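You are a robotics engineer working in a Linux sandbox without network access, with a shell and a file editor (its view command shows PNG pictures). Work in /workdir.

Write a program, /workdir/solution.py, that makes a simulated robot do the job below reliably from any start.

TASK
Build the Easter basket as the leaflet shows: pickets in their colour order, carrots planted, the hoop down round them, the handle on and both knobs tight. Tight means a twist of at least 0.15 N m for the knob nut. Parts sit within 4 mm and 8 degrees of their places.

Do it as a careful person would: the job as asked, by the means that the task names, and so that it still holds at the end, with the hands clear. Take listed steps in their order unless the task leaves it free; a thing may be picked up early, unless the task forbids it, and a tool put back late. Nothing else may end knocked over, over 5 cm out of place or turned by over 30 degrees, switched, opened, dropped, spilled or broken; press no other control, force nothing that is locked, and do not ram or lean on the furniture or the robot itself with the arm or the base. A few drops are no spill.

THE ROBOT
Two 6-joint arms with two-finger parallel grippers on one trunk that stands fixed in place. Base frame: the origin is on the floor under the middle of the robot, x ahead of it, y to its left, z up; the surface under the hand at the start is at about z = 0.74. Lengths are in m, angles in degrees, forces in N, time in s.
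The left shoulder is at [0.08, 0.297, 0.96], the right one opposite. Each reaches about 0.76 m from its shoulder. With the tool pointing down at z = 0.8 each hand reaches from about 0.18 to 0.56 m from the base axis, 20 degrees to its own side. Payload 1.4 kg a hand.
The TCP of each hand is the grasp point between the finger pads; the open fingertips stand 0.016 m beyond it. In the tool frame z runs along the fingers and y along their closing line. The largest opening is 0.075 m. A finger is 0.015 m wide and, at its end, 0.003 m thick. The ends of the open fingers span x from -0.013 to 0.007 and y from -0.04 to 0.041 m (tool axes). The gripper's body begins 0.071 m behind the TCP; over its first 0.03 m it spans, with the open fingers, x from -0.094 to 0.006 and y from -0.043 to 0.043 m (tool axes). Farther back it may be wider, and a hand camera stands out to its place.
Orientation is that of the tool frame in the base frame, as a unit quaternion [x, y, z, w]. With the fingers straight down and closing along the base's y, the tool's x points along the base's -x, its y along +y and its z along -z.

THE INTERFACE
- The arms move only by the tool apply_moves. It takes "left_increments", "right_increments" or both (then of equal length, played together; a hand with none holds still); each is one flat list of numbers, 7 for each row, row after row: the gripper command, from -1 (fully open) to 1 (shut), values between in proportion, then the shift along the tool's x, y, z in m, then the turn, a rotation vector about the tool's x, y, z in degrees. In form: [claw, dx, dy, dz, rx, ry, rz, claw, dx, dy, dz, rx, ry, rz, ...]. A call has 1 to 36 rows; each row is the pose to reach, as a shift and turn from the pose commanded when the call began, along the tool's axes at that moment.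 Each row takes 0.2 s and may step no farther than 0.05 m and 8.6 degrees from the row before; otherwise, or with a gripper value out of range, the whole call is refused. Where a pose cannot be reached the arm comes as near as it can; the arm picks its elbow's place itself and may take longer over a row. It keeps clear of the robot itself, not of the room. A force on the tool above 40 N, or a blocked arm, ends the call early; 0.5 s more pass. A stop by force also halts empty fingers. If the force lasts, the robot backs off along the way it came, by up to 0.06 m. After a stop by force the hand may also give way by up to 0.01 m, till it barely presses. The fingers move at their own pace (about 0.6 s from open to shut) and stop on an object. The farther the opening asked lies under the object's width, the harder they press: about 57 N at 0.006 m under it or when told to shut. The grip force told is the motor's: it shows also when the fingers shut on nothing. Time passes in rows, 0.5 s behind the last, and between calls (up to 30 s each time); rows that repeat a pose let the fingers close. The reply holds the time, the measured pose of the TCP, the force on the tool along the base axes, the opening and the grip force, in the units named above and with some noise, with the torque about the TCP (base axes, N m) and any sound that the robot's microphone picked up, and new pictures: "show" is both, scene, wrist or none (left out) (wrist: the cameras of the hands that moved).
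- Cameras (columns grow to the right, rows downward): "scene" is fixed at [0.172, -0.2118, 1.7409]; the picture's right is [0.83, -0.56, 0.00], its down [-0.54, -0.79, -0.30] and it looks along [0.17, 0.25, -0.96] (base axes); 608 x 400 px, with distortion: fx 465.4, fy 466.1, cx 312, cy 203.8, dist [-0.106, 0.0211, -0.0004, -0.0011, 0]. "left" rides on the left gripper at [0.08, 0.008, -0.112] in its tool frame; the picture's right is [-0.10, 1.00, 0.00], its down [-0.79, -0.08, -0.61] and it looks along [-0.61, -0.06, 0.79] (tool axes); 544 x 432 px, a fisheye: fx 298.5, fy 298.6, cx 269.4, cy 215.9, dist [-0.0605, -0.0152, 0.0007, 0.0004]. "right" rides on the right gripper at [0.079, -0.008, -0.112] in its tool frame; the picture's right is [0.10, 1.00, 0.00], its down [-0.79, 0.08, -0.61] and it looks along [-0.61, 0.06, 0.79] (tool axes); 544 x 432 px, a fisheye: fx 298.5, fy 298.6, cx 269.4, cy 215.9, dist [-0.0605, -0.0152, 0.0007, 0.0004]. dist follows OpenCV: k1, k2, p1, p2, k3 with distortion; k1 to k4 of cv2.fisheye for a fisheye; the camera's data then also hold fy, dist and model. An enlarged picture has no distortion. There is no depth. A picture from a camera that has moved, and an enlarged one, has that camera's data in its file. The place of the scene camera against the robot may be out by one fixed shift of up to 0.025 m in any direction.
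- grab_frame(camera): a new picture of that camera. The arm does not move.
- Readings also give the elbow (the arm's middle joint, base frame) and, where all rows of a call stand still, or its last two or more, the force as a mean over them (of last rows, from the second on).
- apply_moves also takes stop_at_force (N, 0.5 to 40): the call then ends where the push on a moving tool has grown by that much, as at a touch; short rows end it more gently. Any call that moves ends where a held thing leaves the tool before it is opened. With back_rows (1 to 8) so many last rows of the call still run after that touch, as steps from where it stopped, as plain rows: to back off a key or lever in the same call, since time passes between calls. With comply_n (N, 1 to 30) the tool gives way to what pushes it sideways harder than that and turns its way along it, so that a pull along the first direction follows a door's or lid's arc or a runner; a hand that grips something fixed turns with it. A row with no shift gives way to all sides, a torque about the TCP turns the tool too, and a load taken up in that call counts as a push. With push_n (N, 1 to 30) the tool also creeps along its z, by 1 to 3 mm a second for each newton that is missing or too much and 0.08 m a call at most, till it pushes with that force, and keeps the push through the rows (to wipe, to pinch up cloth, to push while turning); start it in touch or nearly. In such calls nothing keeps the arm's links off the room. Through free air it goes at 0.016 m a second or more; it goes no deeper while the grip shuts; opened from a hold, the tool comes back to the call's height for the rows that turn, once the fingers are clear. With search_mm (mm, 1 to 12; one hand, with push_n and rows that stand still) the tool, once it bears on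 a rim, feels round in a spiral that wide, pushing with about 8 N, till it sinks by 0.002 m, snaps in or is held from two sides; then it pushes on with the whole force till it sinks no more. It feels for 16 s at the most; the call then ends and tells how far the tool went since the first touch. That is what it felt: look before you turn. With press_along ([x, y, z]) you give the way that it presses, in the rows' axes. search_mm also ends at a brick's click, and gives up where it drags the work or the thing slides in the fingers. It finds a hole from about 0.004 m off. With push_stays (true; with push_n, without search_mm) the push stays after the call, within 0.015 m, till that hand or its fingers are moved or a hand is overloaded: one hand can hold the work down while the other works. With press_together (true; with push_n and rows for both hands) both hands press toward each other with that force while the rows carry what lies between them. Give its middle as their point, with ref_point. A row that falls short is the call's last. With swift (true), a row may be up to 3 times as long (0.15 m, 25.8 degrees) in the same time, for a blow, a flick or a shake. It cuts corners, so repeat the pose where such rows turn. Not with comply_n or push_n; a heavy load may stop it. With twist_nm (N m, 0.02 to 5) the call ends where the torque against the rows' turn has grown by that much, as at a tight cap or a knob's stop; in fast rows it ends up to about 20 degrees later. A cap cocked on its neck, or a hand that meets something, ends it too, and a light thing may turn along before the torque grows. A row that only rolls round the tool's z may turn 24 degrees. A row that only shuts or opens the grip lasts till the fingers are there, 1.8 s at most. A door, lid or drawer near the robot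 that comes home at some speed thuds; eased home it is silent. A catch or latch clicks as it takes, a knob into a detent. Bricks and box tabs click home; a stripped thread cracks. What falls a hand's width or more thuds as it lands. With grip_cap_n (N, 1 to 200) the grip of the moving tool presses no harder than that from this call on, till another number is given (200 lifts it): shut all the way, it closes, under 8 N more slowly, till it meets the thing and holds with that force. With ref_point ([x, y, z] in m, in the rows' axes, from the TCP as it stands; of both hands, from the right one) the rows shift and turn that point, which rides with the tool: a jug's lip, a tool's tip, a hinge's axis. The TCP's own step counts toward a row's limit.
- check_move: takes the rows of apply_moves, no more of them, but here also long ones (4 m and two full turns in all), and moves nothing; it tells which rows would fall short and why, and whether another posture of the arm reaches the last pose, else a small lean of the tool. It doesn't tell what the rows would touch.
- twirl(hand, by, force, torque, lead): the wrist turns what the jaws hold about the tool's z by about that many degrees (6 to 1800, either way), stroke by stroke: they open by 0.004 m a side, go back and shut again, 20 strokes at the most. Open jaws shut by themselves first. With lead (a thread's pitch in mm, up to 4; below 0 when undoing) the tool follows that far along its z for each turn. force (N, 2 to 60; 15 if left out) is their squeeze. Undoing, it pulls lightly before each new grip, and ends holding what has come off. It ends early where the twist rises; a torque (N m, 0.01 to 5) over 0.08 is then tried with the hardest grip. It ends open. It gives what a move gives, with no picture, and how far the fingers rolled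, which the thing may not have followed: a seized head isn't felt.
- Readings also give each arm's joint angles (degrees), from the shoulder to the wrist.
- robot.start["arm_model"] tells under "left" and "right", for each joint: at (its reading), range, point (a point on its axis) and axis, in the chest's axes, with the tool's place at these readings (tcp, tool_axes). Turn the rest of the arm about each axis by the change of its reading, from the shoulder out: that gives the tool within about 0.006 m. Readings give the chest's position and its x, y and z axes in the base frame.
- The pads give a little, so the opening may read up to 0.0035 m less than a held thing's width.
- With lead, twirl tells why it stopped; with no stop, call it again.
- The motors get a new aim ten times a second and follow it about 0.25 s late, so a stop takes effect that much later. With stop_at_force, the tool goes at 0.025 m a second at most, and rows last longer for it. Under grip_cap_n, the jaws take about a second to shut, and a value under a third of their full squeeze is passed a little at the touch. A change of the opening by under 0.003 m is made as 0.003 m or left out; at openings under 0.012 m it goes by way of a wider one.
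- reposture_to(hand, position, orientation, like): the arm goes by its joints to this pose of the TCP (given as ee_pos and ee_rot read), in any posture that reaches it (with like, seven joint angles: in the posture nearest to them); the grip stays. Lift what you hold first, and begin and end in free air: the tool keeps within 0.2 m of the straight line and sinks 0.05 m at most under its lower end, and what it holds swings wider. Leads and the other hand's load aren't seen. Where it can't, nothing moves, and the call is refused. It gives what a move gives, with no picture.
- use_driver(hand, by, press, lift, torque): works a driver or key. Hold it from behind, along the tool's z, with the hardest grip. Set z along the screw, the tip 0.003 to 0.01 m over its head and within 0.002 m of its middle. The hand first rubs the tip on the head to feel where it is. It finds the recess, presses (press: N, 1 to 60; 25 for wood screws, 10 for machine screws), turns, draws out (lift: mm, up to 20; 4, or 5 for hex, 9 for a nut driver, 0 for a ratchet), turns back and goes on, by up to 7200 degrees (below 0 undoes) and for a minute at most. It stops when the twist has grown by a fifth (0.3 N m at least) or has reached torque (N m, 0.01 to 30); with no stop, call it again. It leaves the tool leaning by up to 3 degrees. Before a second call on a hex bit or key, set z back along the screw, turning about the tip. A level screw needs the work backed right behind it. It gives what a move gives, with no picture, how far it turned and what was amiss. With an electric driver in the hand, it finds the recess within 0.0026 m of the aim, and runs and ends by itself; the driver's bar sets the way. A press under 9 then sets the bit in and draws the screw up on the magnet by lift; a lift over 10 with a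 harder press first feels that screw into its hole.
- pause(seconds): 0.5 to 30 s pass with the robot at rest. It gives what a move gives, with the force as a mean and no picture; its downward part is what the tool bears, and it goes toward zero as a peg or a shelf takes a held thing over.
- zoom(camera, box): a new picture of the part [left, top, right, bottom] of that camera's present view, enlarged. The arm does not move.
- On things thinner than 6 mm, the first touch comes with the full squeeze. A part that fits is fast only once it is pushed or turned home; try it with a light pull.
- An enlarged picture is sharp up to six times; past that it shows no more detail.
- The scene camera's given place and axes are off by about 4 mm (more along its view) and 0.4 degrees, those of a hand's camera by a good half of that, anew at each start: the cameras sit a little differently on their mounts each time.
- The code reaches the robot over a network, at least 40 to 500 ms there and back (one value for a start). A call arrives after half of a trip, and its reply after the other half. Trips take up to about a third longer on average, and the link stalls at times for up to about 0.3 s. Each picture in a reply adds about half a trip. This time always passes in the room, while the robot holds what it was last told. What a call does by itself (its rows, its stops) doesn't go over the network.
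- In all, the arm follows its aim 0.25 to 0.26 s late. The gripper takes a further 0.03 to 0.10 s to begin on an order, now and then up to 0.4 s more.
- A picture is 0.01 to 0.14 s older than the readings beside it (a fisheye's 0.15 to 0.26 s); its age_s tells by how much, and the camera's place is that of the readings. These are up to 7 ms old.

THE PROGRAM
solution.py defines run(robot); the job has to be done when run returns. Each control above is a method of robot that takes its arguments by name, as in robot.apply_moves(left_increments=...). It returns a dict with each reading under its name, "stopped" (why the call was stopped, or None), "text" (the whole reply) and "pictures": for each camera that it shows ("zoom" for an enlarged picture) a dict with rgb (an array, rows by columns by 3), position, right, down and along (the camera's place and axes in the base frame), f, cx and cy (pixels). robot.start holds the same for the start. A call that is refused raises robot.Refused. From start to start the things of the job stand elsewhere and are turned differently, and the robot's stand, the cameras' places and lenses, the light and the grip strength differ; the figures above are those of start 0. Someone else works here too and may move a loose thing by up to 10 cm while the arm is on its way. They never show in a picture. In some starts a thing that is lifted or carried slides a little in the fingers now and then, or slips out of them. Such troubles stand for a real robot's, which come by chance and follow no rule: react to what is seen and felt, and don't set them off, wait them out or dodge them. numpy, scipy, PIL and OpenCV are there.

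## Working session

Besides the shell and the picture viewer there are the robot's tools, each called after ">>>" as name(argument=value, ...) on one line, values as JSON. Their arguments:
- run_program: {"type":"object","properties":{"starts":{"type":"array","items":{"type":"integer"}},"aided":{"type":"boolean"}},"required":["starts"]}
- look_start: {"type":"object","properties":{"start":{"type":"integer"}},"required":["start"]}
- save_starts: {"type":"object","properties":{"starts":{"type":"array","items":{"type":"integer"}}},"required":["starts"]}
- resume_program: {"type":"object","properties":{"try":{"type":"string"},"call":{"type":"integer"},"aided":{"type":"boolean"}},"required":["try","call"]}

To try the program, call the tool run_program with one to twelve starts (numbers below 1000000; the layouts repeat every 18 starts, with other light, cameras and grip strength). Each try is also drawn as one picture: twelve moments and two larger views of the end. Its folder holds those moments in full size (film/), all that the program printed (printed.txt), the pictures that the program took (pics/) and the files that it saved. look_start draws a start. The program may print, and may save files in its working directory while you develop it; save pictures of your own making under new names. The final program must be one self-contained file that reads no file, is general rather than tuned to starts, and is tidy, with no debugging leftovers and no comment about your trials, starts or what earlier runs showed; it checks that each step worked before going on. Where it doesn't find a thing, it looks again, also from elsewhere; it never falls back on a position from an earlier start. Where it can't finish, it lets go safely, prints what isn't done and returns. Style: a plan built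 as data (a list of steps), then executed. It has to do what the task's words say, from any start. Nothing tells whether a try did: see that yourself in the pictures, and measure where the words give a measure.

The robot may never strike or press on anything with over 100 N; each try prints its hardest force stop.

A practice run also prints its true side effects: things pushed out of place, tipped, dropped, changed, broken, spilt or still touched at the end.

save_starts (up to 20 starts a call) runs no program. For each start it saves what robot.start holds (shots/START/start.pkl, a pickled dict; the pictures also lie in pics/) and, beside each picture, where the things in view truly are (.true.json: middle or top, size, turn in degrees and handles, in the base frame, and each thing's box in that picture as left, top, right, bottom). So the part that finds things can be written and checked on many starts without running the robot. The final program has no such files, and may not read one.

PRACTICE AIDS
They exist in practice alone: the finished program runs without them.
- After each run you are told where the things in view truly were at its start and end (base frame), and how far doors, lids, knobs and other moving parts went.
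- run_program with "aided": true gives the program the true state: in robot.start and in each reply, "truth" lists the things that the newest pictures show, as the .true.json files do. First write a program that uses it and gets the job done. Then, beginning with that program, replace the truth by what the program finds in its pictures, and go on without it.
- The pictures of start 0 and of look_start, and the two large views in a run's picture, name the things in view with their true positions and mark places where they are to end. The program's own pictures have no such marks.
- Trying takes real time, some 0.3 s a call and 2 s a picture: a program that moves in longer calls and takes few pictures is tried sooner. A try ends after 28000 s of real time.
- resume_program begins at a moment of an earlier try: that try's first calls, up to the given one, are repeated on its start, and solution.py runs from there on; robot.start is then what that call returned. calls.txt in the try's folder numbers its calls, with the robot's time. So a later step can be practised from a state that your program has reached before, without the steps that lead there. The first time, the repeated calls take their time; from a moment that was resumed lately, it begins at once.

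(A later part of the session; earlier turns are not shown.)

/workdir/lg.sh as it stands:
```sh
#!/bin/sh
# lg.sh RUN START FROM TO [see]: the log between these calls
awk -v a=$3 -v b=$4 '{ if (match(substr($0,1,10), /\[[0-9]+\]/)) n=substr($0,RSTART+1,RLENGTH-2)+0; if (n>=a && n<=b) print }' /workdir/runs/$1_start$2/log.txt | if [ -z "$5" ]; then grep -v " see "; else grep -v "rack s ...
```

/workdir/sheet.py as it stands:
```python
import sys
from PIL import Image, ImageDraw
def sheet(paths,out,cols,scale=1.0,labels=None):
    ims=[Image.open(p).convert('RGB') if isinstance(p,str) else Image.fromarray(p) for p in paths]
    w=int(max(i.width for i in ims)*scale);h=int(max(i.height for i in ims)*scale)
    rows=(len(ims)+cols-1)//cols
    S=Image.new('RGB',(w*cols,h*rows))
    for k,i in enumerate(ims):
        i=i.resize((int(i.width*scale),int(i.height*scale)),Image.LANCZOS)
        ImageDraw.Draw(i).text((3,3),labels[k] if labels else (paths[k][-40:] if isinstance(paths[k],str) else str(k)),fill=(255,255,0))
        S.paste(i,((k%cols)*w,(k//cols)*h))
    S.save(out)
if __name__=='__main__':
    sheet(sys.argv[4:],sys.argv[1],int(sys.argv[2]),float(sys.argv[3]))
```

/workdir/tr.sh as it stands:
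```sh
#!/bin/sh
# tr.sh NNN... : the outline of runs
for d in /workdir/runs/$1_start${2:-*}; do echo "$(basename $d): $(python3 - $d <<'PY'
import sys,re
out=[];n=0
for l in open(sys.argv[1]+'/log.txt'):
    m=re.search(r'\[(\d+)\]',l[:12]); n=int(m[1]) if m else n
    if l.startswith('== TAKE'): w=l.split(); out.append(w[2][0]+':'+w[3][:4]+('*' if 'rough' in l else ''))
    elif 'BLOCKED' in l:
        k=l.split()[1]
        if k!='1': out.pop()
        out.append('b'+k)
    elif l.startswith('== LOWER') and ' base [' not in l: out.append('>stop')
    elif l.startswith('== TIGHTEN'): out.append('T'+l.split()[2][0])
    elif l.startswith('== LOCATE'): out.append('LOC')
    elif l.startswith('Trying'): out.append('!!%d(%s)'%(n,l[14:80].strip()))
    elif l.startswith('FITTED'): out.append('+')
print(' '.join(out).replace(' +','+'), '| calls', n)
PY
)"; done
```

```bash
cd /workdir; cat src/k_build.py src/z_main.py; cat dev/log.py dev/y3.py dev/rec.py dev/replay.py
```

```text
# ---------------------------------------------------------------- the plan

Step = collections.namedtuple("Step", "title parts seat action finish", defaults=("place", None))
PATIENCE = 8
SUNK, INTO_HOLE = PLATE - HOLE_DEPTH, {"levels": [HOLE_DEPTH]}
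OVER_POSTS = {"marks": [(-POST_X, 0, 0), (POST_X, 0, 0)], "watched": True}
NUT_SEAT = POST_TOP + HANDLE_FOOT

PLAN = [
    Step("far row of pickets", [(f"{c} picket", (x, ROW_Y, SUNK)) for c, x in zip(COLOURS[::-1], SLOT_X)], INTO_HOLE),
    Step("carrots", [("carrot", (x, 0, SUNK)) for x in HOLE_X], INTO_HOLE),
    Step("near row of pickets", [(f"{c} picket", (x, -ROW_Y, SUNK)) for c, x in zip(COLOURS, SLOT_X)], INTO_HOLE),
    Step("hoop", [("hoop", (0, 0, SHOULDER))], {"levels": [STUD_TOP - SHOULDER, POST_TOP - SHOULDER], "release": 27.0, **OVER_POSTS}),
    Step("handle", [("handle", (0, 0, POST_TOP))], {"levels": [STUD_TOP - POST_TOP], **OVER_POSTS}),
    Step("knobs", [("knob nut", (x, 0, NUT_SEAT)) for x in (-POST_X, POST_X)],
         {"levels": [STUD_TOP - NUT_SEAT], "release": 6.0, "watched": True, "spin": 75}, "screw_on", "tighten"),
]


class Builder(Handler):
    """Works through the plan."""

    def __init__(self, robot, plan):
        super().__init__(robot)
        self.plan, self.fitted = plan, {}
        self.seats = [[Seat(self.base, at_mm(*at), kind=self.cell.kinds[kind], **step.seat) for kind, at in step.parts]
                      for step in plan]
        self.goals = sum(self.seats, [])

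    def spare(self, goal):
        return [t for t in self.cell.things if t.kind is goal.kind and t not in self.fitted.values()]

    def awkwardness(self, poses, goals):
        """How ill the base at each of these poses would suit the worst of these goals."""
        worst = np.zeros(len(poses))
        for goal in goals:
            if goal not in self.fitted:
                grasps = [g for g in goal.kind.grasps if g.cost < 1.3 and not g.rough][::1 + goal.kind.round]
                variants = goal.kind.variants[::1 + 2 * goal.kind.round]
                now = [Seat(None, t.pose()) for t in self.spare(goal)]
                then = [Seat(None, at @ goal.at, goal.levels, goal.release, spin=2 * goal.spin) for at in poses]
                costs = []
                for hand in self.hands:
                    taking = reach_costs(hand, now, grasps, variants).min((0, 2))
                    taking = np.minimum(taking, 5 if self.spare(goal)[0] in self.loose else np.inf) - [g.cost for g in grasps]
                    costs.append((taking + reach_costs(hand, then, grasps, variants).min(2)).min(1))
                worst = np.maximum(worst, np.min(costs, 0))
        return worst

    def station(self, needed, later):
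        """A better place for the base, if the arms would ill reach the needed goals where it stands."""
        now = self.awkwardness([self.base.pose()], needed)[0]
        if now < 2.2:
            return None
        poses, room = resting_places(table_room(self.cell, [self.base]), self.base.kind, np.eye(4), 3, range(0, 180, 15))
        poses, room = poses[room > 8 * MM], room[room > 8 * MM]
        cost = self.awkwardness(poses, needed)
        poses, room, cost = (a[cost < min(now - 0.8, 9)] for a in (poses, room, cost))
        if len(poses):
            cost += 4 * np.exp(-room / (12 * MM)) + sum(0.7 * np.minimum(self.awkwardness(poses, goals), 5) for goals in later)
        options = [(extra + plan_moves(self.cell, self.base, Seat(None, at), [])[0] / 2, k, at)
                   for k, (extra, at) in enumerate(sorted(zip(cost, poses), key=lambda pair: pair[0])[:25])]
        return Seat(None, min(options)[2]) if options and np.isfinite(min(options)[0]) else None

    def face_away(self):
        """The base is the same either way round; its far row is the one farther from the picket rack's arm."""
        away = self.base.pose()[:3, 3] - SHOULDER_AT["left" if self.picket_rack.pose()[1, 3] > 0 else "right"]
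        if self.base.pose()[:3, 1] @ away < 0:
            for goal in self.goals:
                goal.at = about("z", 180) @ goal.at @ about("z", 180)

    def next_part(self, goals):
        """The goal farthest from the arm first, so that no neighbour hides it, and the handiest part for it."""
        for goal in goals:
            for thing in self.spare(goal):
                if thing.seat is goal:
                    return goal, thing
        held = [hand.held() for hand in self.hands]
        goals = [goal for goal in goals if set(held) & set(self.spare(goal))] or goals
        goal = max(goals, key=lambda g: np.linalg.norm(g.pose()[:3, 3] - SHOULDER_AT["left"]))
        return goal, min(self.spare(goal), key=lambda thing: -1 if thing in held else self.moves_for(thing, goal)[0])

    def take_stock(self):
        """After trouble: notice what has left the fingers, and find whatever has got away."""
        for hand in self.hands:
            thing = hand.held()
            if thing and not hand.holds(hand.grasp):
                thing.found = False
                thing.put(None, thing.pose(), np.zeros((6, 6)))
                self.let_go(hand, hand.grasp)
            elif thing and not thing.found:
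                self.feel_for(hand, thing)
        for thing in self.loose + self.pickets + self.carrots:
            if not thing.found:
                self.locate(thing)
        self.fitted = {goal: thing for goal, thing in self.fitted.items() if goal.has(thing)}

    def advance(self, k):
        """Fit one more part of step k."""
        step, todo = self.plan[k], [goal for goal in self.seats[k] if goal not in self.fitted]
        held = next(filter(None, (hand.held() for hand in self.hands)), None)
        if held is None or held is self.base:
            upto = len(self.plan) if step.title == "handle" else k + 1
            station = self.station(sum(self.seats[k:upto], []), self.seats[upto:])
            if station or held:
                self.bring(self.base, station or self.spare_place(held), self.place)
            if not self.fitted:
                self.face_away()
        elif held.kind not in [goal.kind for goal in todo]:
            self.bring(held, self.spare_place(held), self.place)
        goal, thing = self.next_part(todo)
        if not (step.finish and thing.seat is goal):
            self.bring(thing, goal, getattr(self, step.action))
        if step.finish:
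            getattr(self, step.finish)(thing, goal)
        if not goal.has(thing):
            raise Trouble(f"the {thing.name} does not sit right")
        self.fitted[goal] = thing

    def inspect(self):
        """Look the basket over, and doubt each part that no view confirms."""
        verdicts = {thing: [] for thing in self.fitted.values()}
        for other in self.hands:
            hand = self.call_witness(other, carry(self.base.pose(), [(0, 0, 0.19)]))
            if hand:
                self.look(hand, self.base)
                view = self.cell.view(hand.name, self.base.corners())
                for thing, seen in verdicts.items():
                    seen.append(self.cell.measure(view, thing))
            if all(True in seen for seen in verdicts.values()):
                break
        for thing, seen in verdicts.items():
            if False in seen and True not in seen:
                raise Lost(thing)

    def undone(self):
        return [k for k, goals in enumerate(self.seats) if any(goal not in self.fitted for goal in goals)]

    def work(self):
        """Do the steps in their order, each checked before the next, trying again after trouble."""
        troubles, checked, record = 0, 0, 0
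        while troubles < PATIENCE and checked < len(self.plan):
            try:
                if not self.cell.backdrop.found:
                    self.survey()
                self.take_stock()
                k = min(self.undone(), default=len(self.plan))
                if checked < k:
                    self.inspect()
                    checked = k if all(goal.has(thing) for goal, thing in self.fitted.items()) else checked
                else:
                    checked = k
                    self.advance(k)
                if len(self.fitted) > record:
                    troubles, record = 0, len(self.fitted)
            except Trouble as trouble:
                troubles += 1
                print(f"Trying again: {trouble}.")

    def stand_back(self):
        """Put down what is held, and take the hands away."""
        for hand in self.hands:
            thing = hand.held()
            with contextlib.suppress(Trouble):
                if thing:
                    self.bring(thing, self.spare_place(thing), self.place)
            with contextlib.suppress(Trouble):
                if hand.held():
                    hand.glide(shift(z=TABLE - thing.corners()[:, 2].min()) @ hand.pose(), stop_at_force=8)
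            with contextlib.suppress(Trouble):
                if hand.held():
                    thing.put(None, thing.pose(), SEATED)
                    self.let_go(hand, hand.grasp)
                hand.park()


def run(robot):
    builder = Builder(robot, PLAN)
    try:
        builder.work()
    except Exception as error:
        print(f"Stopped by {error!r}.")
    builder.stand_back()
    undone = [PLAN[k].title for k in builder.undone()]
    print(f"Not done: {', '.join(undone)}." if undone else "The basket is built.")

def status(hand, tag, target=None):
    r = hand.cell.robot.last
    e = '' if target is None else 'err %s' % np.r_[(hand.pose()[:3, 3] - target[:3, 3]) / MM, gap(target, hand.pose())[3:] / DEG].round(1)
    print('[%d] t%.0f' % (hand.cell.robot.n, r['clock']), hand.name[0], tag, e, 'F', hand.force, 'M', hand.moment, 'w %.1f' % hand.width, hand.squeeze)
def _wrap(cls, name, before=None, after=None):
    old = getattr(cls, name)
    def new(self, *a, **k):
        if before: before(self, *a, **k)
        out = old(self, *a, **k)
        if after: after(self, *a, **k)
        return out
    setattr(cls, name, new)
def _gd(g):
    R = g.at[:3, :3] @ DOWN[:3, :3].T
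    return 'tilt %.0f%s' % (lean_of(R), ' rough' * g.rough)
_wrap(Hand, 'glide', after=lambda h, t, *a, **k: status(h, 'glide z%.1f' % (t[2, 3] / MM - 740), t))
_wrap(Hand, 'travel', after=lambda h, t, *a, **k: status(h, 'travel %s' % t[:3, 3].round(3), t))
_wrap(Hand, 'grip', after=lambda h, o, **k: status(h, 'grip %.0f' % o))
_wrap(Handler, 'take', before=lambda s, h, t, g, v: print('== TAKE', h.name, t.name, _gd(g), t.pose()[:3, 3].round(3)))
_wrap(Handler, 'lower', before=lambda s, h, t, seat, v: print('== LOWER', h.name, t.name, seat.host and seat.host.name, seat.pose()[:3, 3].round(3)),
      after=lambda s, h, t, seat, v: print('   miss', np.round(seat.miss(t), 1)))
_wrap(Hand, 'sweep', after=lambda h, t, *a, **k: status(h, 'sweep %d' % len(t), t[-1]))
_wrap(Handler, 'stroke', after=lambda s, h, t, d: print('   stroke', d, 'h %.1f' % t.seat.miss(t).height, 'base', (s.base.pose()[:2, 3] / MM).round(1), '%.1f' % yaw_of(s.base.pose())))
_wrap(Handler, 'approach', before=lambda s, h, t, g, v: t.seat and t.seat.spin and print('== TIGHTEN', h.name, _gd(g)))
_na = Seat.next_aim
def _next_aim(s, blocked):
    a = _na(s, blocked)
    if blocked: print('   BLOCKED', len(blocked), blocked[-1].round(1), 'aim', a.round(1))
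    return a
Seat.next_aim = _next_aim
_wrap(Builder, 'inspect', before=lambda s: print('== INSPECT'), after=lambda s: print('   worst', np.abs([g.miss(t) for g, t in s.fitted.items()]).max(0).round(1)))
_wrap(Finder, 'locate', before=lambda s, t: print('== LOCATE', t.name, t.middle().round(3)), after=lambda s, t: print('   found at', t.middle().round(3), 'lean %.0f' % lean_of(t.pose())))
class _P(pickle.Pickler):
    def persistent_id(s, o):
        if isinstance(o, Rec): return 'Rec!'
        if isinstance(o, type) and globals().get(o.__name__) is o and o.__module__ == Cell.__module__: return o.__name__
class _Any:
    def __new__(c, *a): return object.__new__(c)
class _U(pickle.Unpickler):
    def persistent_load(s, n): return None if n == 'Rec!' else _Any if n == 'Step' else globals()[n]
def checkpoint(job):
    os.makedirs('cp', exist_ok=True)
    with open('cp/%d.pkl' % job.cell.robot.n, 'wb') as f: _P(f).dump((job, job.cell.robot.n))
    print('CHECKPOINT', job.cell.robot.n, 'fitted', len(job.fitted), 'real %.0f' % (time.time() - job.cell.robot.t0))
def restore(robot, path):
    job, n = _U(open(path, 'rb')).load(); job.cell.robot = Rec(robot); job.cell.robot.n = n
    fresh = kinds()
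    for name, kind in job.cell.kinds.items(): kind.__dict__.update(fresh[name].__dict__)
    for t in job.cell.things: t.__dict__.pop('shape', None)
    job.plan = PLAN
    for step, seats in zip(PLAN, job.seats):
        for (_, at), seat in zip(step.parts, seats):
            dz = at[2] * MM - seat.at[2, 3]; seat.at[2, 3] += dz
            seat.__init__(seat.host, seat.at, kind=seat.kind, **step.seat)
            if abs(dz) > 1e-6 and seat in job.fitted: job.settle(job.fitted[seat], seat)
    for seat in job.rack_slots + job.rack_holes: seat.__init__(seat.host, seat.at, seat.levels)
    for h in job.hands:
        h.load = h.burden()
        if h.grasp is not None and h.held(): h.grasp = min(h.held().kind.grasps, key=lambda g: abs(g.at - h.grasp.at).sum())
    return job
class Enough(Exception): pass
LIMIT = 99
def _adv(job, k):
    checkpoint(job)
    if len(job.fitted) >= LIMIT: raise Enough
_wrap(Builder, 'advance', before=_adv, after=lambda j, k: print('FITTED', *[(t.name, np.round(g.miss(t), 1)) for g, t in list(j.fitted.items())[-1:]]))
def drive(job, go):
    try: go()
    except Enough: pass
    except Exception: builtins.print(traceback.format_exc()[-700:])
    r = job.cell.robot
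    builtins.print('fitted', len(job.fitted), 'calls', r.n, 'real %.0f busy %.0f' % (time.time() - r.t0, r.busy))
def run(robot):
    if FROM: job = restore(robot, '/workdir/runs/' + FROM)
    else: job = Builder(Rec(robot), PLAN)
    drive(job, lambda: (job.work(), job.stand_back()))


# ---- dev harness
import pickle, time, traceback, os, json, glob
np.set_printoptions(precision=3, suppress=True, linewidth=170)
U6 = np.r_[[MM] * 3, [DEG] * 3]
import builtins
_LOG = open('log.txt', 'w')
def print(*a, **k): builtins.print(*a, file=_LOG, flush=True)
class Rec:
    def __init__(s, robot):
        s.r, s.start, s.Refused, s.n, s.t0, s.busy = robot, robot.start, robot.Refused, 0, time.time(), 0
        s.f = open('rec.pkl', 'wb'); pickle.dump(('start', {}, robot.start), s.f); s.truth = robot.start.get('truth'); s.last = robot.start
    def __getattr__(s, m):
        if m.startswith('__'): raise AttributeError(m)
        def call(**kw):
            t = time.time(); s.n += 1
            r = getattr(s.r, m)(**kw); s.busy += time.time() - t
            pickle.dump((m, kw, r), s.f); s.f.flush()
            if r.get('truth'): s.truth = r['truth']
            if 'clock' in r and 'left_ee_pos' in r: s.last = r
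            odd = [l for l in r['text'].split('\n') if l and not l.startswith(('clock', 'left', 'right', 'chest', 'every row'))]
            if r.get('stopped') or (odd and m not in ('zoom', 'grab_frame')): print('   [%d] %s' % (s.n, m), r.get('stopped'), ' | '.join(odd)[:400])
            return r
        return call
    def __reduce__(s): return (int, (0,))
def dump_fit(cell, view, node, shape, fit, before):
    name = getattr(node, 'name', '?')
    g = gap(before, fit.place) / U6
    print('   [%d] see %s %s share %.2f/%.2f n %d moved %s' % (cell.robot.n, view.camera[0], name, fit.share, fit.fair, fit.count, g.round(1)))
    if hasattr(fit, 'outline'):
        if not hasattr(view, 'im'): view.im = cv2.resize(np.clip(view.rgb * 1.25, 0, 255).astype(np.uint8), None, fx=1.5, fy=1.5, interpolation=cv2.INTER_CUBIC)
        for p, l in zip(fit.outline.pixel, fit.like.max(1)):
            cv2.circle(view.im, tuple((((p + .5) * 1.5 - .5) * 16).round().astype(int).tolist()), 12, (0, 255, 0) if l > .4 else (255, 0, 0), -1, cv2.LINE_AA, 4)
        os.makedirs('ov', exist_ok=True); cv2.imwrite('ov/%03d.jpg' % cell.robot.n, view.im[..., ::-1])
_fit = Cell.fit
def _logged_fit(self, view, node, shape, *a, **k):
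    before = self.belief.expect(self.cameras[view.camera], node)[0]
    fit = _fit(self, view, node, shape, *a, **k)
    if fit.count >= 15 and (node not in self.hands.values() or fit.share < .7): dump_fit(self, view, node, shape, fit, before)
    return fit
Cell.fit = _logged_fit
def true_things(s):
    T = {}
    for f in glob.glob(f'/workdir/shots/{s % 18}/pics/*.true.json'):
        for t in json.load(open(f))['things']: T[t['name'], tuple(t['centre'])] = t
    return list(T.values())
def start_no(): return int(os.getcwd().split('start')[-1])
def compare(cell, s):
    T = true_things(s); out = []
    for t in cell.things:
        c = [np.array(u['centre']) for u in T if u['name'].endswith(t.name)]
        if c: out.append((t.name, round(min(np.linalg.norm(t.middle() - u) for u in c) / MM, 1) if t.found else None))
    return out
"""replay.py NNN [until]: run solution.py on the recorded replies of that run (in /tmp/rp)"""
import sys,glob,pickle,os,shutil
d=glob.glob(f'/workdir/runs/{sys.argv[1]}_*')[0]; f=open(d+'/rec.pkl','rb'); until=int(sys.argv[2]) if len(sys.argv)>2 else 10**9
w='/tmp/rp/'+os.path.basename(d); shutil.rmtree(w,ignore_errors=True); os.makedirs(w); os.chdir(w)
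G={'__name__':'sol'}; exec(compile(open('/workdir/solution.py').read(),'solution.py','exec'),G)
import types; m=types.ModuleType('sol'); m.__dict__.update(G); sys.modules['sol']=m
class R:
    class Refused(Exception): pass
    start=pickle.load(f)[2]; n=0
    def __getattr__(s,name):
        def call(**kw):
            s.n+=1
            try: m,k,r=pickle.load(f)
            except EOFError: raise G['Enough']
            if m!=name or s.n>until: print('diverged at',s.n,name,m); raise G['Enough']
            return r
        return call
G['checkpoint']=lambda job:None
os.system=None
G['run'](R())
```

```bash
cd /workdir; cp -r src bak/ctx7a; ./tr.sh 036; ./lg.sh 036 0 0 75 | head -120
```

```text
036_start0: l:lila+ l:blue b6+ l:yell b2+ l:pink b2+ l:carr b9+ l:carr+ l:carr >stop l:carr !!233(no free way.) l:carr b1+ LOC l:carr+ l:pink b2+ l:yell b1+ l:blue+ l:lila b1+ l:carr+ r:hoop !!406(the hoop is not where it was.) LOC r:hoop b1 b2 !!441(the hoop stops short of its seat.) b1 !!458(the hoop stops short of its seat.) b2 !!477(the hoop stops short of its seat.) | calls 497
036_start11: l:lila !!37(the lilac picket stops short of its seat.) b6+ l:base >stop l:blue+ l:yell+ l:pink+ l:carr b2 !!172(the carrot does not sit right.) l:carr b2+ l:carr+ l:carr !!239(the carrot does not sit right.) l:carr >stop b2 l:carr >stop l:carr+ l:carr+ l:carr >stop b6 !!364(out of reach.) !!364(no way to bring the carrot.) !!364(no way to bring the carrot.) !!364(no way to bring the carrot.) | calls 371
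036_start2: l:pink+ l:yell b1+ l:blue b3+ l:lila b1+ l:carr+ l:carr b3+ l:carr b1+ r:carr !!226(the carrot is not where it was.) b3 !!246(the carrot stops short of its seat.) !!246(no way to bring the carrot.) !!246(no way to bring the carrot.) >stop | calls 258
036_start3: l:pink b2+ l:yell+ l:blue+ l:lila+ l:carr b6+ l:carr b2 !!174(the carrot does not sit right.) l:carr !!196(the carrot does not sit right.) l:carr b3+ l:carr b3 !!257(the left arm stopped: it fell short.) l:carr b1 !!282(the carrot stops short of its seat.) !!289(the carrot stops short of its seat.) !!296(the carrot stops short of its seat.) | calls 309
036_start4: l:base >stop l:pink+ l:yell+ l:blue+ l:lila+ l:carr b6 !!161(the carrot does not sit right.) l:carr b3+ l:carr b1+ l:carr >stop b10 !!265(the carrot stops short of its seat.) !!265(no way to bring the carrot.) !!265(no way to bring the carrot.) !!265(no way to bring the carrot.) | calls 273
036_start8: l:pink b5 !!55(no way to bring the pink picket.) l:base >stop l:lila !!92(the lilac picket stops short of its seat.) b4+ l:blue+ !!134(no way to bring the yellow picket.) !!134(no way to bring the yellow picket.) !!134(no way to bring the yellow picket.) !!134(no way to bring the yellow picket.) | calls 135
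[1] t3 l travel [0.25 0.45 1.] err [-0.5 2.2 0.1 -0.1 -0. 0.5] F [0.1 -0.7 -1.6] w 75.0 0.1
[2] t6 r travel [0.25 -0.45 1.] err [-0.1 -2.7 -2. 0.7 -0.3 -0.1] F [3.7 -1.6 2.1] w 75.0 0.0
[6] t13 r travel [0.3 -0.23 0.97] err [-0.6 -0.5 -1.3 0. 0.3 0.2] F [-1.8 -1.4 -0.2] w 75.0 0.1
[8] t16 r travel [0.3 -0.04 0.97] err [0.8 -0.7 1.9 0. -0.3 0.2] F [-2.7 -2.7 -0.7] w 75.0 0.1
[10] t19 r travel [0.42 -0.12 0.97] err [-1.1 2.4 -0.2 -0.2 0.3 0.] F [3.1 1.5 1.6] w 75.0 0.0
[12] t23 r travel [0.25 -0.45 1.] err [0.5 -1.2 0.5 0.1 -0.1 -0.1] F [1.1 -0.1 -0.6] w 75.0 0.1
[13] t26 l travel [0.3 0.23 0.97] err [0.7 -0.4 -0.5 0.4 -0.1 -0.2] F [-0.2 0.4 0.3] w 75.0 0.1
[15] t29 l travel [0.3 0.04 0.97] err [1.4 -2.4 -1.5 -0.1 -0.2 -0.1] F [-2. 3. -1.1] w 75.0 0.0
[17] t31 l travel [0.42 0.12 0.97] err [-0.1 -3.9 0.7 0.1 -0.1 0.3] F [3.5 -1.1 1.2] w 75.0 0.0
[19] t35 l travel [0.25 0.45 1.] err [0.8 -0.9 1.3 -0.4 -0.1 -0.] F [1.7 0.7 0.7] w 75.0 0.1
CHECKPOINT 19 fitted 0 real 32
== TAKE left lilac picket tilt 40 [0.516 0.296 0.746]
[20] t42 l travel [0.517 0.322 0.855] err [0.2 2.9 1.2 -0.9 0. 0.2] F [-3.8 0. 0.4] w 19.3 0.0
[22] t44 l glide z114.3 err [-2.5 -1. 1.2 0.2 -0.1 0.2] F [-6.8 -3.1 -0.3] w 19.3 0.2
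[24] t47 l glide z101.5 err [1.1 0.9 1. 0.1 -0. 0.2] F [-0.1 1. 1.2] w 19.3 0.1
[26] t49 l glide z87.6 err [-1. -1. -2.2 0.2 0.1 -0.2] F [7.9 2.2 -0.4] w 19.3 0.1
[28] t50 l glide z87.5 err [-1.3 -1.6 -0.6 0.1 0. -0.4] F [1. -0.6 -0.9] w 19.3 0.1
[29] t52 l grip 0 F [2.8 -0.4 -0.9] w 4.2 57.1
[30] t54 l glide z114.0 err [-1.1 -0.3 -2.7 0.4 -0.2 -0.2] F [-0.6 -0.1 -1.9] w 4.2 56.9
== LOWER left lilac picket base [0.538 -0.077 0.746]
[33] t65 l travel [0.535 -0.076 0.855] err [1.2 -0.6 2.2 0.1 -0.1 -0.2] F [0.9 -0.2 1.4] w 4.2 56.8
[35] t67 l glide z111.6 err [-1.3 -0.5 2.4 -0.1 0. 0.1] F [-0.9 1.6 -0.8] w 4.2 57.1
[37] t69 l glide z90.6 err [0.9 -0.1 3.5 0.2 -0.5 -0.2] F [-0.1 -1.3 1.3] w 4.2 56.9
[38] t71 l glide z83.6 err [0.9 0.2 2.9 0.2 -0.6 -0.5] F [-3.3 3.9 1.7] w 4.2 56.8
 miss [1.8 -0.3 -0.1 0.8 0.3]
[40] t73 l grip 19 F [1.6 -1.7 0.4] w 19.1 0.0
[41] t76 l glide z114.2 err [-2.7 3.6 -6.3 -0.3 0.9 0.2] F [-0.2 2.1 -1.2] w 19.1 0.0
FITTED ('lilac picket', array([-0.1, -0.4, -0.2, 1.4, 1.1]))
CHECKPOINT 42 fitted 1 real 72
== TAKE left blue picket tilt 30 [0.427 0.297 0.746]
[43] t83 l travel [0.428 0.318 0.86] err [1.6 -1.8 -0.9 0.1 0.2 -0.1] F [0.3 0. 1.8] w 19.1 0.1
[45] t85 l glide z103.9 err [-0.2 0.3 -0.9 -0.1 0. -0.1] F [-0.4 1.6 1.7] w 19.1 0.1
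[47] t88 l glide z88.4 err [-1.4 0.3 -0.6 0. 0.1 -0.2] F [0.9 1. 1.9] w 19.1 0.0
[49] t89 l glide z88.3 err [-2.6 0.2 0.1 0.5 0. -0.2] F [-2.3 -1. 0.3] w 19.1 0.0
[50] t90 l grip 0 F [-2.4 0.2 0.] w 4.2 56.8
[51] t93 l glide z115.2 err [-1.1 -0.7 -1.3 0.3 -0. 0.3] F [0.3 -0.5 -3.] w 4.2 57.2
== LOWER left blue picket base [0.508 -0.071 0.746]
[54] t104 l travel [0.505 -0.071 0.856] err [1.4 3.6 2.5 -0.2 -0.1 -0.3] F [0.5 -0.3 1.6] w 4.2 57.2
[56] t106 l glide z112.7 err [-0.4 1.3 1.4 -0.1 -0.1 -0.1] F [-4.3 4.4 -1.4] w 4.2 57.0
[58] t108 l glide z92.0 err [-1.5 1.2 7.9 -0.5 -0.1 0.2] F [2.3 -2.8 6.3] w 4.2 56.9
 BLOCKED 1 [-1.6 1.7 0.1] aim [-0.1 0.1 0.]
[59] t110 l glide z113.0 err [-0.5 -0.5 -1. -0.1 -0. 0.1] F [-0.7 0.8 0.] w 4.2 57.0
[61] t112 l glide z92.1 err [-1.3 1.3 7.6 -0.3 0.4 0.2] F [0.3 -1.9 6.] w 4.2 57.0
 BLOCKED 2 [-1.8 1.2 -0.1] aim [0. -0.2 -0.]
[62] t114 l glide z108.1 err [-0.4 0.9 0.7 -0.3 0.2 -0.] F [-0.4 0.1 0.7] w 4.2 57.4
[63] t115 l glide z92.1 err [-0.8 2.1 7.3 -0.2 0.2 0.2] F [2.7 -3.1 6.4] w 4.2 56.8
 BLOCKED 3 [-0.7 1.3 -0.1] aim [-0. -0.2 -0.]
[64] t117 l glide z113.1 err [-0.2 0.3 2.6 0.2 -0.1 -0.] F [-4.3 5. -0.4] w 4.2 57.0
[65] t121 r travel [0.462 -0.217 0.832] err [-0.7 -1.6 1.6 0.4 0.4 0.1] F [0. -0.5 1.4] w 75.0 0.0
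[68] t124 l glide z92.3 err [-0.9 -0.9 8.8 0.2 -0.2 0.] F [1.6 -2.1 6.2] w 4.2 57.3
 BLOCKED 4 [0.6 -2.8 -0.1] aim [0. -0.2 0.]
[69] t126 l glide z108.3 err [-2.5 1.6 -3.3 -0.1 0.5 0.1] F [-7. 5.7 -1.4] w 4.2 57.4
[70] t128 l glide z92.3 err [-0.9 1.6 8.3 -0.2 0.2 -0.] F [0. 0.4 4.1] w 4.2 57.0
 BLOCKED 5 [-0.6 0.7 0.1] aim [0.3 -0.1 0.]
[71] t129 l glide z108.3 err [-0.1 0.6 -0.6 -0.1 0. 0.1] F [-4.6 4.2 -0.8] w 4.2 57.0
[72] t130 l glide z92.3 err [0.4 -1.3 9. 0.1 -0.3 -0.2] F [2.8 -2.7 7.2] w 4.2 57.2
 BLOCKED 6 [2.6 -2.7 0.2] aim [0.3 -0.1 0.]
[73] t132 l glide z113.3 err [-1.1 -0.4 0.6 0.1 -0.1 -0.] F [-1.5 2.3 -1.9] w 4.2 57.2
```

```bash
cd /workdir; grep -l search_mm dev/*.py bak/*/* 2>/dev/null; grep -l "search_mm" runs/*/calls.txt | head; grep -h "search_mm" runs/*/calls.txt | cut -c1-250 | head -12; ls runs | tr '\n' ' '
```

```text
dev/x1.py
002_start0 003_start0 004_start0 005_start0 006_start0 006_start7 007_start0 007_start7 008_start5 009_start5 010_start5 011_start23 011_start5 012_start19 012_start20 012_start21 012_start22 012_start24 012_start26 012_start27 012_start28 012_start30 012_start31 012_start34 012_start36 013_start0 014_start0 014_start1 015_start5 016_start5 017_start5 018_start5 019_start5 020_start5 021_start5 022_start5 023_start5 024_start5 025_start5 026_start5 027_start5 028_start5 029_start5 030_start5 031_start5 032_start5 033_start5 034_start5 035_start5 036_start0 036_start11 036_start2 036_start3 036_start4 036_start8 
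```

```bash
cd /workdir; ./lg.sh 036 0 74 240 | grep -v travel | cut -c1-110 | head -150
```

```text
[76] t136 l glide z92.2 err [-0.6 1.9 -1.9 -0.1 0.2 0.2] F [-2.9 3.1 -0.9] w 4.2 57.1
[77] t137 l glide z85.2 err [-0.2 -0.1 0.6 -0.2 -0.1 0.2] F [1.8 -0.4 2.6] w 4.2 56.9
 miss [-0. 0.2 -2.4 0.3 -0.1]
[79] t139 l grip 19 F [-1.1 0.3 -0.5] w 19.1 0.1
[80] t142 l glide z117.3 err [-1.6 2. -5.1 -0.3 0.7 0.3] F [0.7 1.1 -0.2] w 19.1 0.0
FITTED ('blue picket', array([-0.1, -0.4, -0.1, 0.7, -0.3]))
CHECKPOINT 81 fitted 2 real 139
== TAKE left yellow picket tilt 25 [0.425 0.244 0.746]
[85] t154 l glide z105.0 err [-1.4 1.2 -1.9 -0.1 0. -0.2] F [-1.9 0.2 1.] w 19.1 0.0
[87] t157 l glide z88.7 err [-1.4 -0.1 -0.6 0.1 0.4 -0.2] F [0.4 0.6 0.6] w 19.1 0.0
[89] t158 l glide z88.6 err [-2.1 1. -1.3 0.4 0.4 -0.1] F [-3.2 0. 0.] w 19.1 0.0
[90] t160 l grip 0 F [-0.2 -1. 0.3] w 4.2 56.7
[91] t162 l glide z114.2 err [-0.3 1.2 -1. 0.2 -0.1 -0.2] F [0. -1.2 -1.8] w 4.2 57.8
== LOWER left yellow picket base [0.478 -0.066 0.746]
[95] t171 l glide z112.4 err [0.4 0.1 0.5 0.2 -0.1 0.2] F [-4.8 5.7 -0.5] w 4.2 57.8
[97] t174 l glide z91.4 err [-0.9 0.7 9.5 -0.1 -0.1 -0.1] F [3.8 -3.6 7.8] w 4.2 56.8
 BLOCKED 1 [-0.9 0.5 0.1] aim [0.1 -0.2 -0.]
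[98] t176 l glide z112.4 err [-1.6 0.3 -0. -0. 0.2 0.4] F [-6.4 6.3 -1.5] w 4.2 56.9
[100] t178 l glide z91.4 err [-0.1 1.6 9.1 -0.2 0. -0.1] F [1.3 -0.8 4.1] w 4.2 57.0
 BLOCKED 2 [-0. 1.4 0.1] aim [0. -0.2 -0.]
[101] t180 l glide z107.4 err [0.1 0.6 0.1 0. -0.1 0.] F [-0.3 1.2 -0.4] w 4.2 56.6
[102] t181 l glide z91.4 err [0.3 -0.1 2.3 -0.1 -0.1 0.1] F [-1.9 1. 1.6] w 4.2 57.3
[103] t183 l glide z84.4 err [-0. -1.6 2.4 0.1 -0.2 0.1] F [0.5 -0.9 5.] w 4.2 56.9
 miss [0.6 -1.6 -0.6 0.2 -0.1]
[105] t185 l grip 19 F [-2. 2.4 -0.5] w 19.1 0.1
[106] t188 l glide z120.5 err [-1.2 0.5 -4.3 -0.2 0.5 0.3] F [3.2 -3.9 0.2] w 19.1 0.2
FITTED ('yellow picket', array([-0. , -0. , -0. , 0.7, 1.2]))
CHECKPOINT 107 fitted 3 real 182
== TAKE left pink picket tilt 15 [0.513 0.242 0.746]
[110] t197 l glide z106.6 err [-0.1 1.5 0.2 -0.1 -0.1 -0.1] F [-0.2 0. 2.5] w 19.1 0.1
[112] t199 l glide z89.0 err [1.1 0.3 0.6 -0.1 -0.2 0.1] F [0. 1.3 1.8] w 19.1 0.1
[114] t201 l grip 0 F [0.7 0.8 2.6] w 4.2 56.8
[115] t203 l glide z115.7 err [-0.3 -0. -1.5 0.3 0. 0.2] F [-1. 0. -1.3] w 4.2 56.7
== LOWER left pink picket base [0.448 -0.058 0.746]
[120] t215 l glide z113.5 err [-0.4 0. 1.2 -0.1 0.1 0.1] F [2.7 -3.8 0.3] w 4.2 57.2
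[122] t217 l glide z92.5 err [0.8 -1.2 4.5 -0.2 -0.2 -0.1] F [0.2 -0.9 1.] w 4.2 57.4
 BLOCKED 1 [1.2 -0.8 0.1] aim [-0.1 0.1 0.]
[123] t219 l glide z113.5 err [1.2 -1. 1. 0. -0.1 0.1] F [7.1 -8. 0.9] w 4.2 57.0
[125] t221 l glide z92.6 err [-0.5 0.3 8.3 0. -0.2 -0.] F [4.2 -3.8 3.3] w 4.2 56.9
 BLOCKED 2 [-0.7 0.5 -0.] aim [0.1 -0.2 -0.]
[126] t223 l glide z108.6 err [0.4 1.1 1.5 -0. -0.2 -0.1] F [-4.3 4. 0.3] w 4.2 57.0
[127] t225 l glide z92.6 err [1.2 0.2 2.7 0.1 -0. -0.2] F [-0.6 1.8 0.9] w 4.2 57.5
[128] t226 l glide z85.6 err [0. 0.2 0.6 0. -0.1 0.1] F [-4.3 4.8 1.] w 4.2 56.7
 miss [0.1 0.2 -2.4 0.1 -0.1]
[130] t228 l grip 19 F [1.6 -2. 0.8] w 19.1 0.0
[131] t231 l glide z122.6 err [0.4 1.6 -3. -0.4 0.4 0.1] F [2.5 -0.9 -1.] w 19.1 0.1
FITTED ('pink picket', array([-0.1, -0.5, -0. , 3.1, 0.5]))
== INSPECT
 worst [0.2 0.5 0.4 3. 0.8]
CHECKPOINT 135 fitted 4 real 225
== TAKE left carrot tilt 40 [0.261 0.222 0.746]
[138] t247 l glide z119.5 err [1.3 1.8 -0.3 -0.4 0. 0.2] F [1.6 1.8 -0.7] w 36.7 0.1
[140] t250 l glide z90.6 err [-1.1 0.2 0.2 0.4 0.3 -0.1] F [-0.3 1. 1.] w 36.7 0.0
[142] t252 l glide z76.7 err [-1.4 0.9 -0.5 0.5 0.2 -0.3] F [0. 2. 1.] w 36.7 0.0
[144] t254 l glide z76.9 err [0.4 0.4 0.3 -0.5 0.3 0.1] F [1.4 0.2 -0.1] w 36.7 0.0
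[145] t256 l grip 10 F [1.1 -1.2 -0.6] w 13.0 20.6
[146] t258 l glide z103.2 err [-0.7 0.7 1.6 -0.3 0.1 0.3] F [-1.9 -2.6 -2.7] w 13.0 19.7
== LOWER left carrot base [0.541 -0.035 0.747]
[150] t268 l glide z99.0 err [-0.6 -0.3 1.4 0. -0.1 0.1] F [-2.1 2.7 0.3] w 13.0 19.9
[152] t270 l glide z78.1 err [-1.5 -0.8 9.4 0.1 -0.1 0.] F [-1.3 -0.3 4.5] w 13.0 19.7
 BLOCKED 1 [-1.2 -1.1 -0.] aim [-0.1 0.1 0.]
[153] t272 l glide z99.1 err [-0.5 1.2 -5.1 -0.1 0.5 0.] F [-0.7 -0.2 -1.3] w 13.0 19.6
[155] t274 l glide z78.3 err [3.3 -3.4 11.4 0.4 -1.5 -0.2] F [-2.7 1.5 2.8] w 13.0 19.3
 BLOCKED 2 [5.9 -3.1 -0.] aim [0. -0.2 -0.]
[156] t275 l glide z94.3 err [-1.3 1.2 -3.2 0. 0.4 0.3] F [-0.6 0.7 -2.] w 13.0 19.4
[157] t277 l glide z78.3 err [-0. 0.7 8.7 -0. -0.4 -0.2] F [-1.9 0.9 3.9] w 13.0 19.3
 BLOCKED 3 [0.4 0.9 0.] aim [-0. -0.2 -0.]
[158] t278 l glide z99.3 err [-1.2 0.3 -3.6 0.1 0.2 0.1] F [0.3 -1. -2.2] w 13.0 19.0
[160] t281 l glide z78.6 err [-1. -0.8 8.1 0.1 -0.1 -0.3] F [-4. 3. 3.1] w 13.0 19.4
 BLOCKED 4 [-0.9 -1.1 0.] aim [-0.1 -0.2 0.]
[161] t283 l glide z94.6 err [-0.7 0.8 -3.1 0.1 0.5 0.1] F [2.9 -1.8 -2.8] w 13.0 19.3
[162] t284 l glide z78.6 err [2.5 -0.5 10.9 0. -0.6 -0.3] F [-3. 2.5 3.2] w 13.0 20.0
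 BLOCKED 5 [3.3 0.1 0.] aim [-0.1 -0.1 0.]
[163] t286 l glide z94.6 err [-0.1 -1.6 -3.6 0.1 -0.2 0.1] F [0.5 0. -2.2] w 13.0 19.2
[164] t287 l glide z78.6 err [2.2 -4.4 11.2 0.3 -1.3 0.] F [0.3 -0.7 4.6] w 13.0 19.6
 BLOCKED 6 [4.2 -4. -0.] aim [-0.2 -0.2 0.]
[165] t289 l glide z99.6 err [1.6 2.4 -3.4 -0.1 0.2 -0.] F [1.3 -0.4 -1.] w 13.0 20.0
[167] t291 l glide z78.8 err [2.6 -1. 10.9 0.2 -1. -0.1] F [1.1 0.7 1.3] w 13.0 19.4
 BLOCKED 7 [3. -0.2 -0.] aim [0.1 -0.1 0.]
[168] t292 l glide z94.8 err [-0.6 1.8 -4.7 -0.2 0.3 -0.1] F [-1.2 0.5 -0.9] w 13.0 20.4
[169] t293 l glide z78.8 err [1.1 -2.1 9.8 0.4 -0.6 -0.] F [-0.8 0.8 3.1] w 13.0 19.9
 BLOCKED 8 [1.2 -1.5 -0.] aim [0.1 -0.1 0.]
[170] t295 l glide z94.8 err [-0.2 -0.8 -3.6 0.2 0.2 0.2] F [-2.1 1.9 -2.3] w 13.0 19.6
[171] t296 l glide z78.8 err [1.2 -0.9 8.5 0.1 -0.4 -0.3] F [-0.3 -1.4 2.9] w 13.0 19.5
 BLOCKED 9 [0.4 0.3 0.] aim [-0.7 0.2 0.]
[172] t298 l glide z99.8 err [1.2 -0.5 -1.7 -0.1 -0.4 0.1] F [0. 0.5 -1.6] w 13.0 20.1
[174] t300 l glide z78.8 err [0.1 -1.8 3.5 0.2 -0.2 0.1] F [0.4 -0.6 1.7] w 13.0 20.2
[175] t302 l glide z71.8 err [-0.5 0.7 4.2 0. -0. -0.1] F [-3.9 1.9 2.2] w 13.0 19.7
 miss [-0.7 0.5 1.2 0.1 0.]
[177] t304 l grip 36 F [-0.6 -0.2 0.1] w 37.0 0.0
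[178] t308 l glide z118.6 err [-0.3 -1.5 -1. 0.2 0. -0.1] F [3.8 -1.2 -0.6] w 37.0 0.0
FITTED ('carrot', array([0.5, 0.4, 0.5, 0.1, 0.]))
CHECKPOINT 179 fitted 5 real 288
== TAKE left carrot tilt 40 [0.256 0.165 0.746]
[182] t318 l glide z119.8 err [1.3 -1.1 1.1 -0.1 -0.3 0.3] F [0. 1.2 -2.5] w 37.0 0.1
[184] t322 l glide z90.6 err [-0.9 0.7 -0.8 0.5 0.2 -0.2] F [1.7 1.2 1.6] w 37.0 0.1
[186] t324 l glide z76.7 err [-0.3 0.9 0.2 0.5 0. -0.3] F [1.2 0.5 1.3] w 37.0 0.1
[188] t325 l glide z76.8 err [1.1 -0.7 1.5 -0.3 -0.1 0.] F [3.4 1.1 -0.2] w 37.0 0.1
[189] t327 l grip 10 F [2.5 -0.7 0.3] w 12.6 23.2
[190] t330 l glide z103.5 err [0.5 0.4 0.9 -0.3 0.1 0.4] F [0.3 -0.1 -2.] w 12.6 23.3
== LOWER left carrot base [0.503 -0.028 0.747]
[194] t338 l glide z103.0 err [0.2 0.7 2.1 0. -0.2 0.1] F [-1.1 1.1 1.1] w 12.6 23.4
[196] t340 l glide z82.0 err [-0.4 0.2 2.5 0. -0.2 -0.2] F [-1.8 2.1 0.9] w 12.6 23.6
[197] t342 l glide z75.0 err [-0.6 0.4 2.2 -0. -0.3 0.1] F [-1.6 1.9 2.2] w 12.6 22.9
 miss [-0.3 0.1 -0.8 0.3 -0.]
[199] t344 l grip 36 F [0.7 0.2 0.1] w 36.5 0.1
[200] t347 l glide z121.2 err [0.4 1.2 -1.5 -0.2 0.1 -0.2] F [3.1 -2.5 -0.7] w 36.5 0.1
FITTED ('carrot', array([-0.1, -0.3, 3.5, 4.3, 0.]))
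CHECKPOINT 201 fitted 6 real 322
== TAKE left carrot tilt 70 [0.251 0.109 0.746]
[204] t359 l glide z91.1 err [0.8 2.3 1.3 -0.3 -0.2 -0.] F [2.2 1.9 -1.4] w 36.5 0.0
[206] t361 l glide z84.5 err [1.6 0. 1.3 0.2 0.1 0.4] F [3.7 1.6 -1.8] w 36.5 0.0
[208] t363 l glide z76.5 err [-0.6 -0.2 -0.9 0.2 -0.1 -0.1] F [0.5 1. 1.7] w 36.5 0.1
[210] t365 l glide z76.5 err [1. -0.7 0.4 0.1 0.1 0.1] F [-0.2 -0.6 -2.4] w 36.5 0.0
[211] t367 l grip 10 F [-0.4 -1.6 -0.2] w 12.8 22.0
[212] t369 l glide z99.7 err [1. -0.2 0.7 -0. 0. 0.3] F [1.2 -1.1 -2.8] w 12.8 22.6
== LOWER left carrot carrot rack [0.25 0.106 0.746]
[216] t376 l glide z99.6 err [-1.1 0.8 -1.2 0. 0.4 -0.1] F [0.3 0.3 -2.6] w 12.8 22.3
[218] t379 l glide z77.6 err [0.9 2.2 0.4 -0.3 0.3 -0.6] F [0.1 3.2 2.3] w 12.8 21.9
[219] t380 l glide z69.9 err [0.8 -2. 6.1 -0.1 -1.5 -0.] F [-1.9 4.1 8.5] w 12.8 22.3
 miss [-3.6 -1.1 2.8 1.5 0.]
[221] t382 l grip 36 F [1.2 -1.1 -0.4] w 37.0 0.1
[222] t385 l glide z94.8 err [-0.7 -0.6 0.6 0.2 0. 0.4] F [-0.2 -0.5 -2.4] w 37.0 0.1
== TAKE left carrot tilt 70 [0.249 0.104 0.749]
[226] t391 l glide z82.9 err [-1.8 -0.1 -0. 0.1 0.3 -0.2] F [1.4 1.5 0.4] w 37.0 0.1
[228] t393 l glide z76.0 err [-1.5 1. -0.1 0.2 -0.3 -0.5] F [0.6 1.1 2.] w 37.0 0.1
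[230] t395 l glide z76.0 err [2.3 0.3 -0.1 0.1 -0.1 0.6] F [-1.5 -1.6 3.4] w 37.0 0.1
[231] t397 l grip 10 F [-0.4 -1.2 1.6] w 13.0 26.8
[232] t399 l glide z99.5 err [1.4 0.8 0.7 -0.4 -0.2 0.5] F [-0.1 -1.1 -3.1] w 13.0 26.0
== LOWER left carrot base [0.461 -0.026 0.746]
Trying again: no free way.
CHECKPOINT 233 fitted 5 real 382
== TAKE left carrot tilt 40 [0.5 -0.034 0.75]
[236] t419 l glide z91.5 err [0.7 -0.9 -1.1 -0. 0. 0.2] F [-3.1 2.8 1.] w 37.0 0.0
[238] t421 l glide z78.6 err [-1. 1.2 1.1 -0.1 -0.1 0.3] F [-3.2 1.8 1.4] w 37.0 0.0
[240] t424 l glide z76.6 err [0.9 0.2 1.6 -0.4 -0.5 0.4] F [-4.3 2.7 1.6] w 37.0 0.1
```

```bash
cd /workdir; ls runs/036_start0; grep -n "search_mm" dev/x1.py; cat runs/036_start0/printed.txt | tail -5 | cut -c1-600; head -c 600 runs/036_start0/calls.txt; ls runs/036_start0/cp | tr '\n' ' '
```

```text
calls.txt
cp
film
film.png
log.txt
ov
pics
printed.txt
rec.pkl
solution.py
48:            r = cell.call('apply_moves', left_increments=[1, 0, 0, 0, 0, 0, 0] * 6, push_n=8, search_mm=4, press_along=[float(x) for x in down])
fitted 11 calls 497 real 813 busy 725
1 2.9 s apply_moves
2 6.2 s apply_moves
3 6.5 s zoom
4 8.7 s zoom
5 9.7 s zoom
6 13.1 s apply_moves
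7 13.4 s grab_frame
8 16.4 s apply_moves
9 16.6 s grab_frame
10 19.1 s apply_moves
11 19.3 s grab_frame
12 23.0 s apply_moves
13 25.6 s apply_moves
14 25.9 s grab_frame
15 28.7 s apply_moves
16 28.9 s grab_frame
17 31.3 s apply_moves
18 31.6 s grab_frame
19 35.3 s apply_moves
20 42.1 s apply_moves
21 42.4 s grab_frame
22 44.1 s apply_moves
23 44.4 s grab_frame
24 46.6 s apply_moves
25 46.9 s zoom
26 48.9 s apply_moves
27 49.1 s zoom
28 50.5 s apply_moves
29 51.6 s apply_moves
30 54.4 s apply_mov107.pkl 135.pkl 179.pkl 19.pkl 201.pkl 233.pkl 264.pkl 285.pkl 312.pkl 334.pkl 354.pkl 380.pkl 403.pkl 409.pkl 42.pkl 441.pkl 458.pkl 81.pkl 
```

```bash
cd /workdir; python3 sheet.py v/a.png 3 0.62 runs/036_start0/ov/{151,154,159,173,179,201}.jpg
```

```text
(no output)
```

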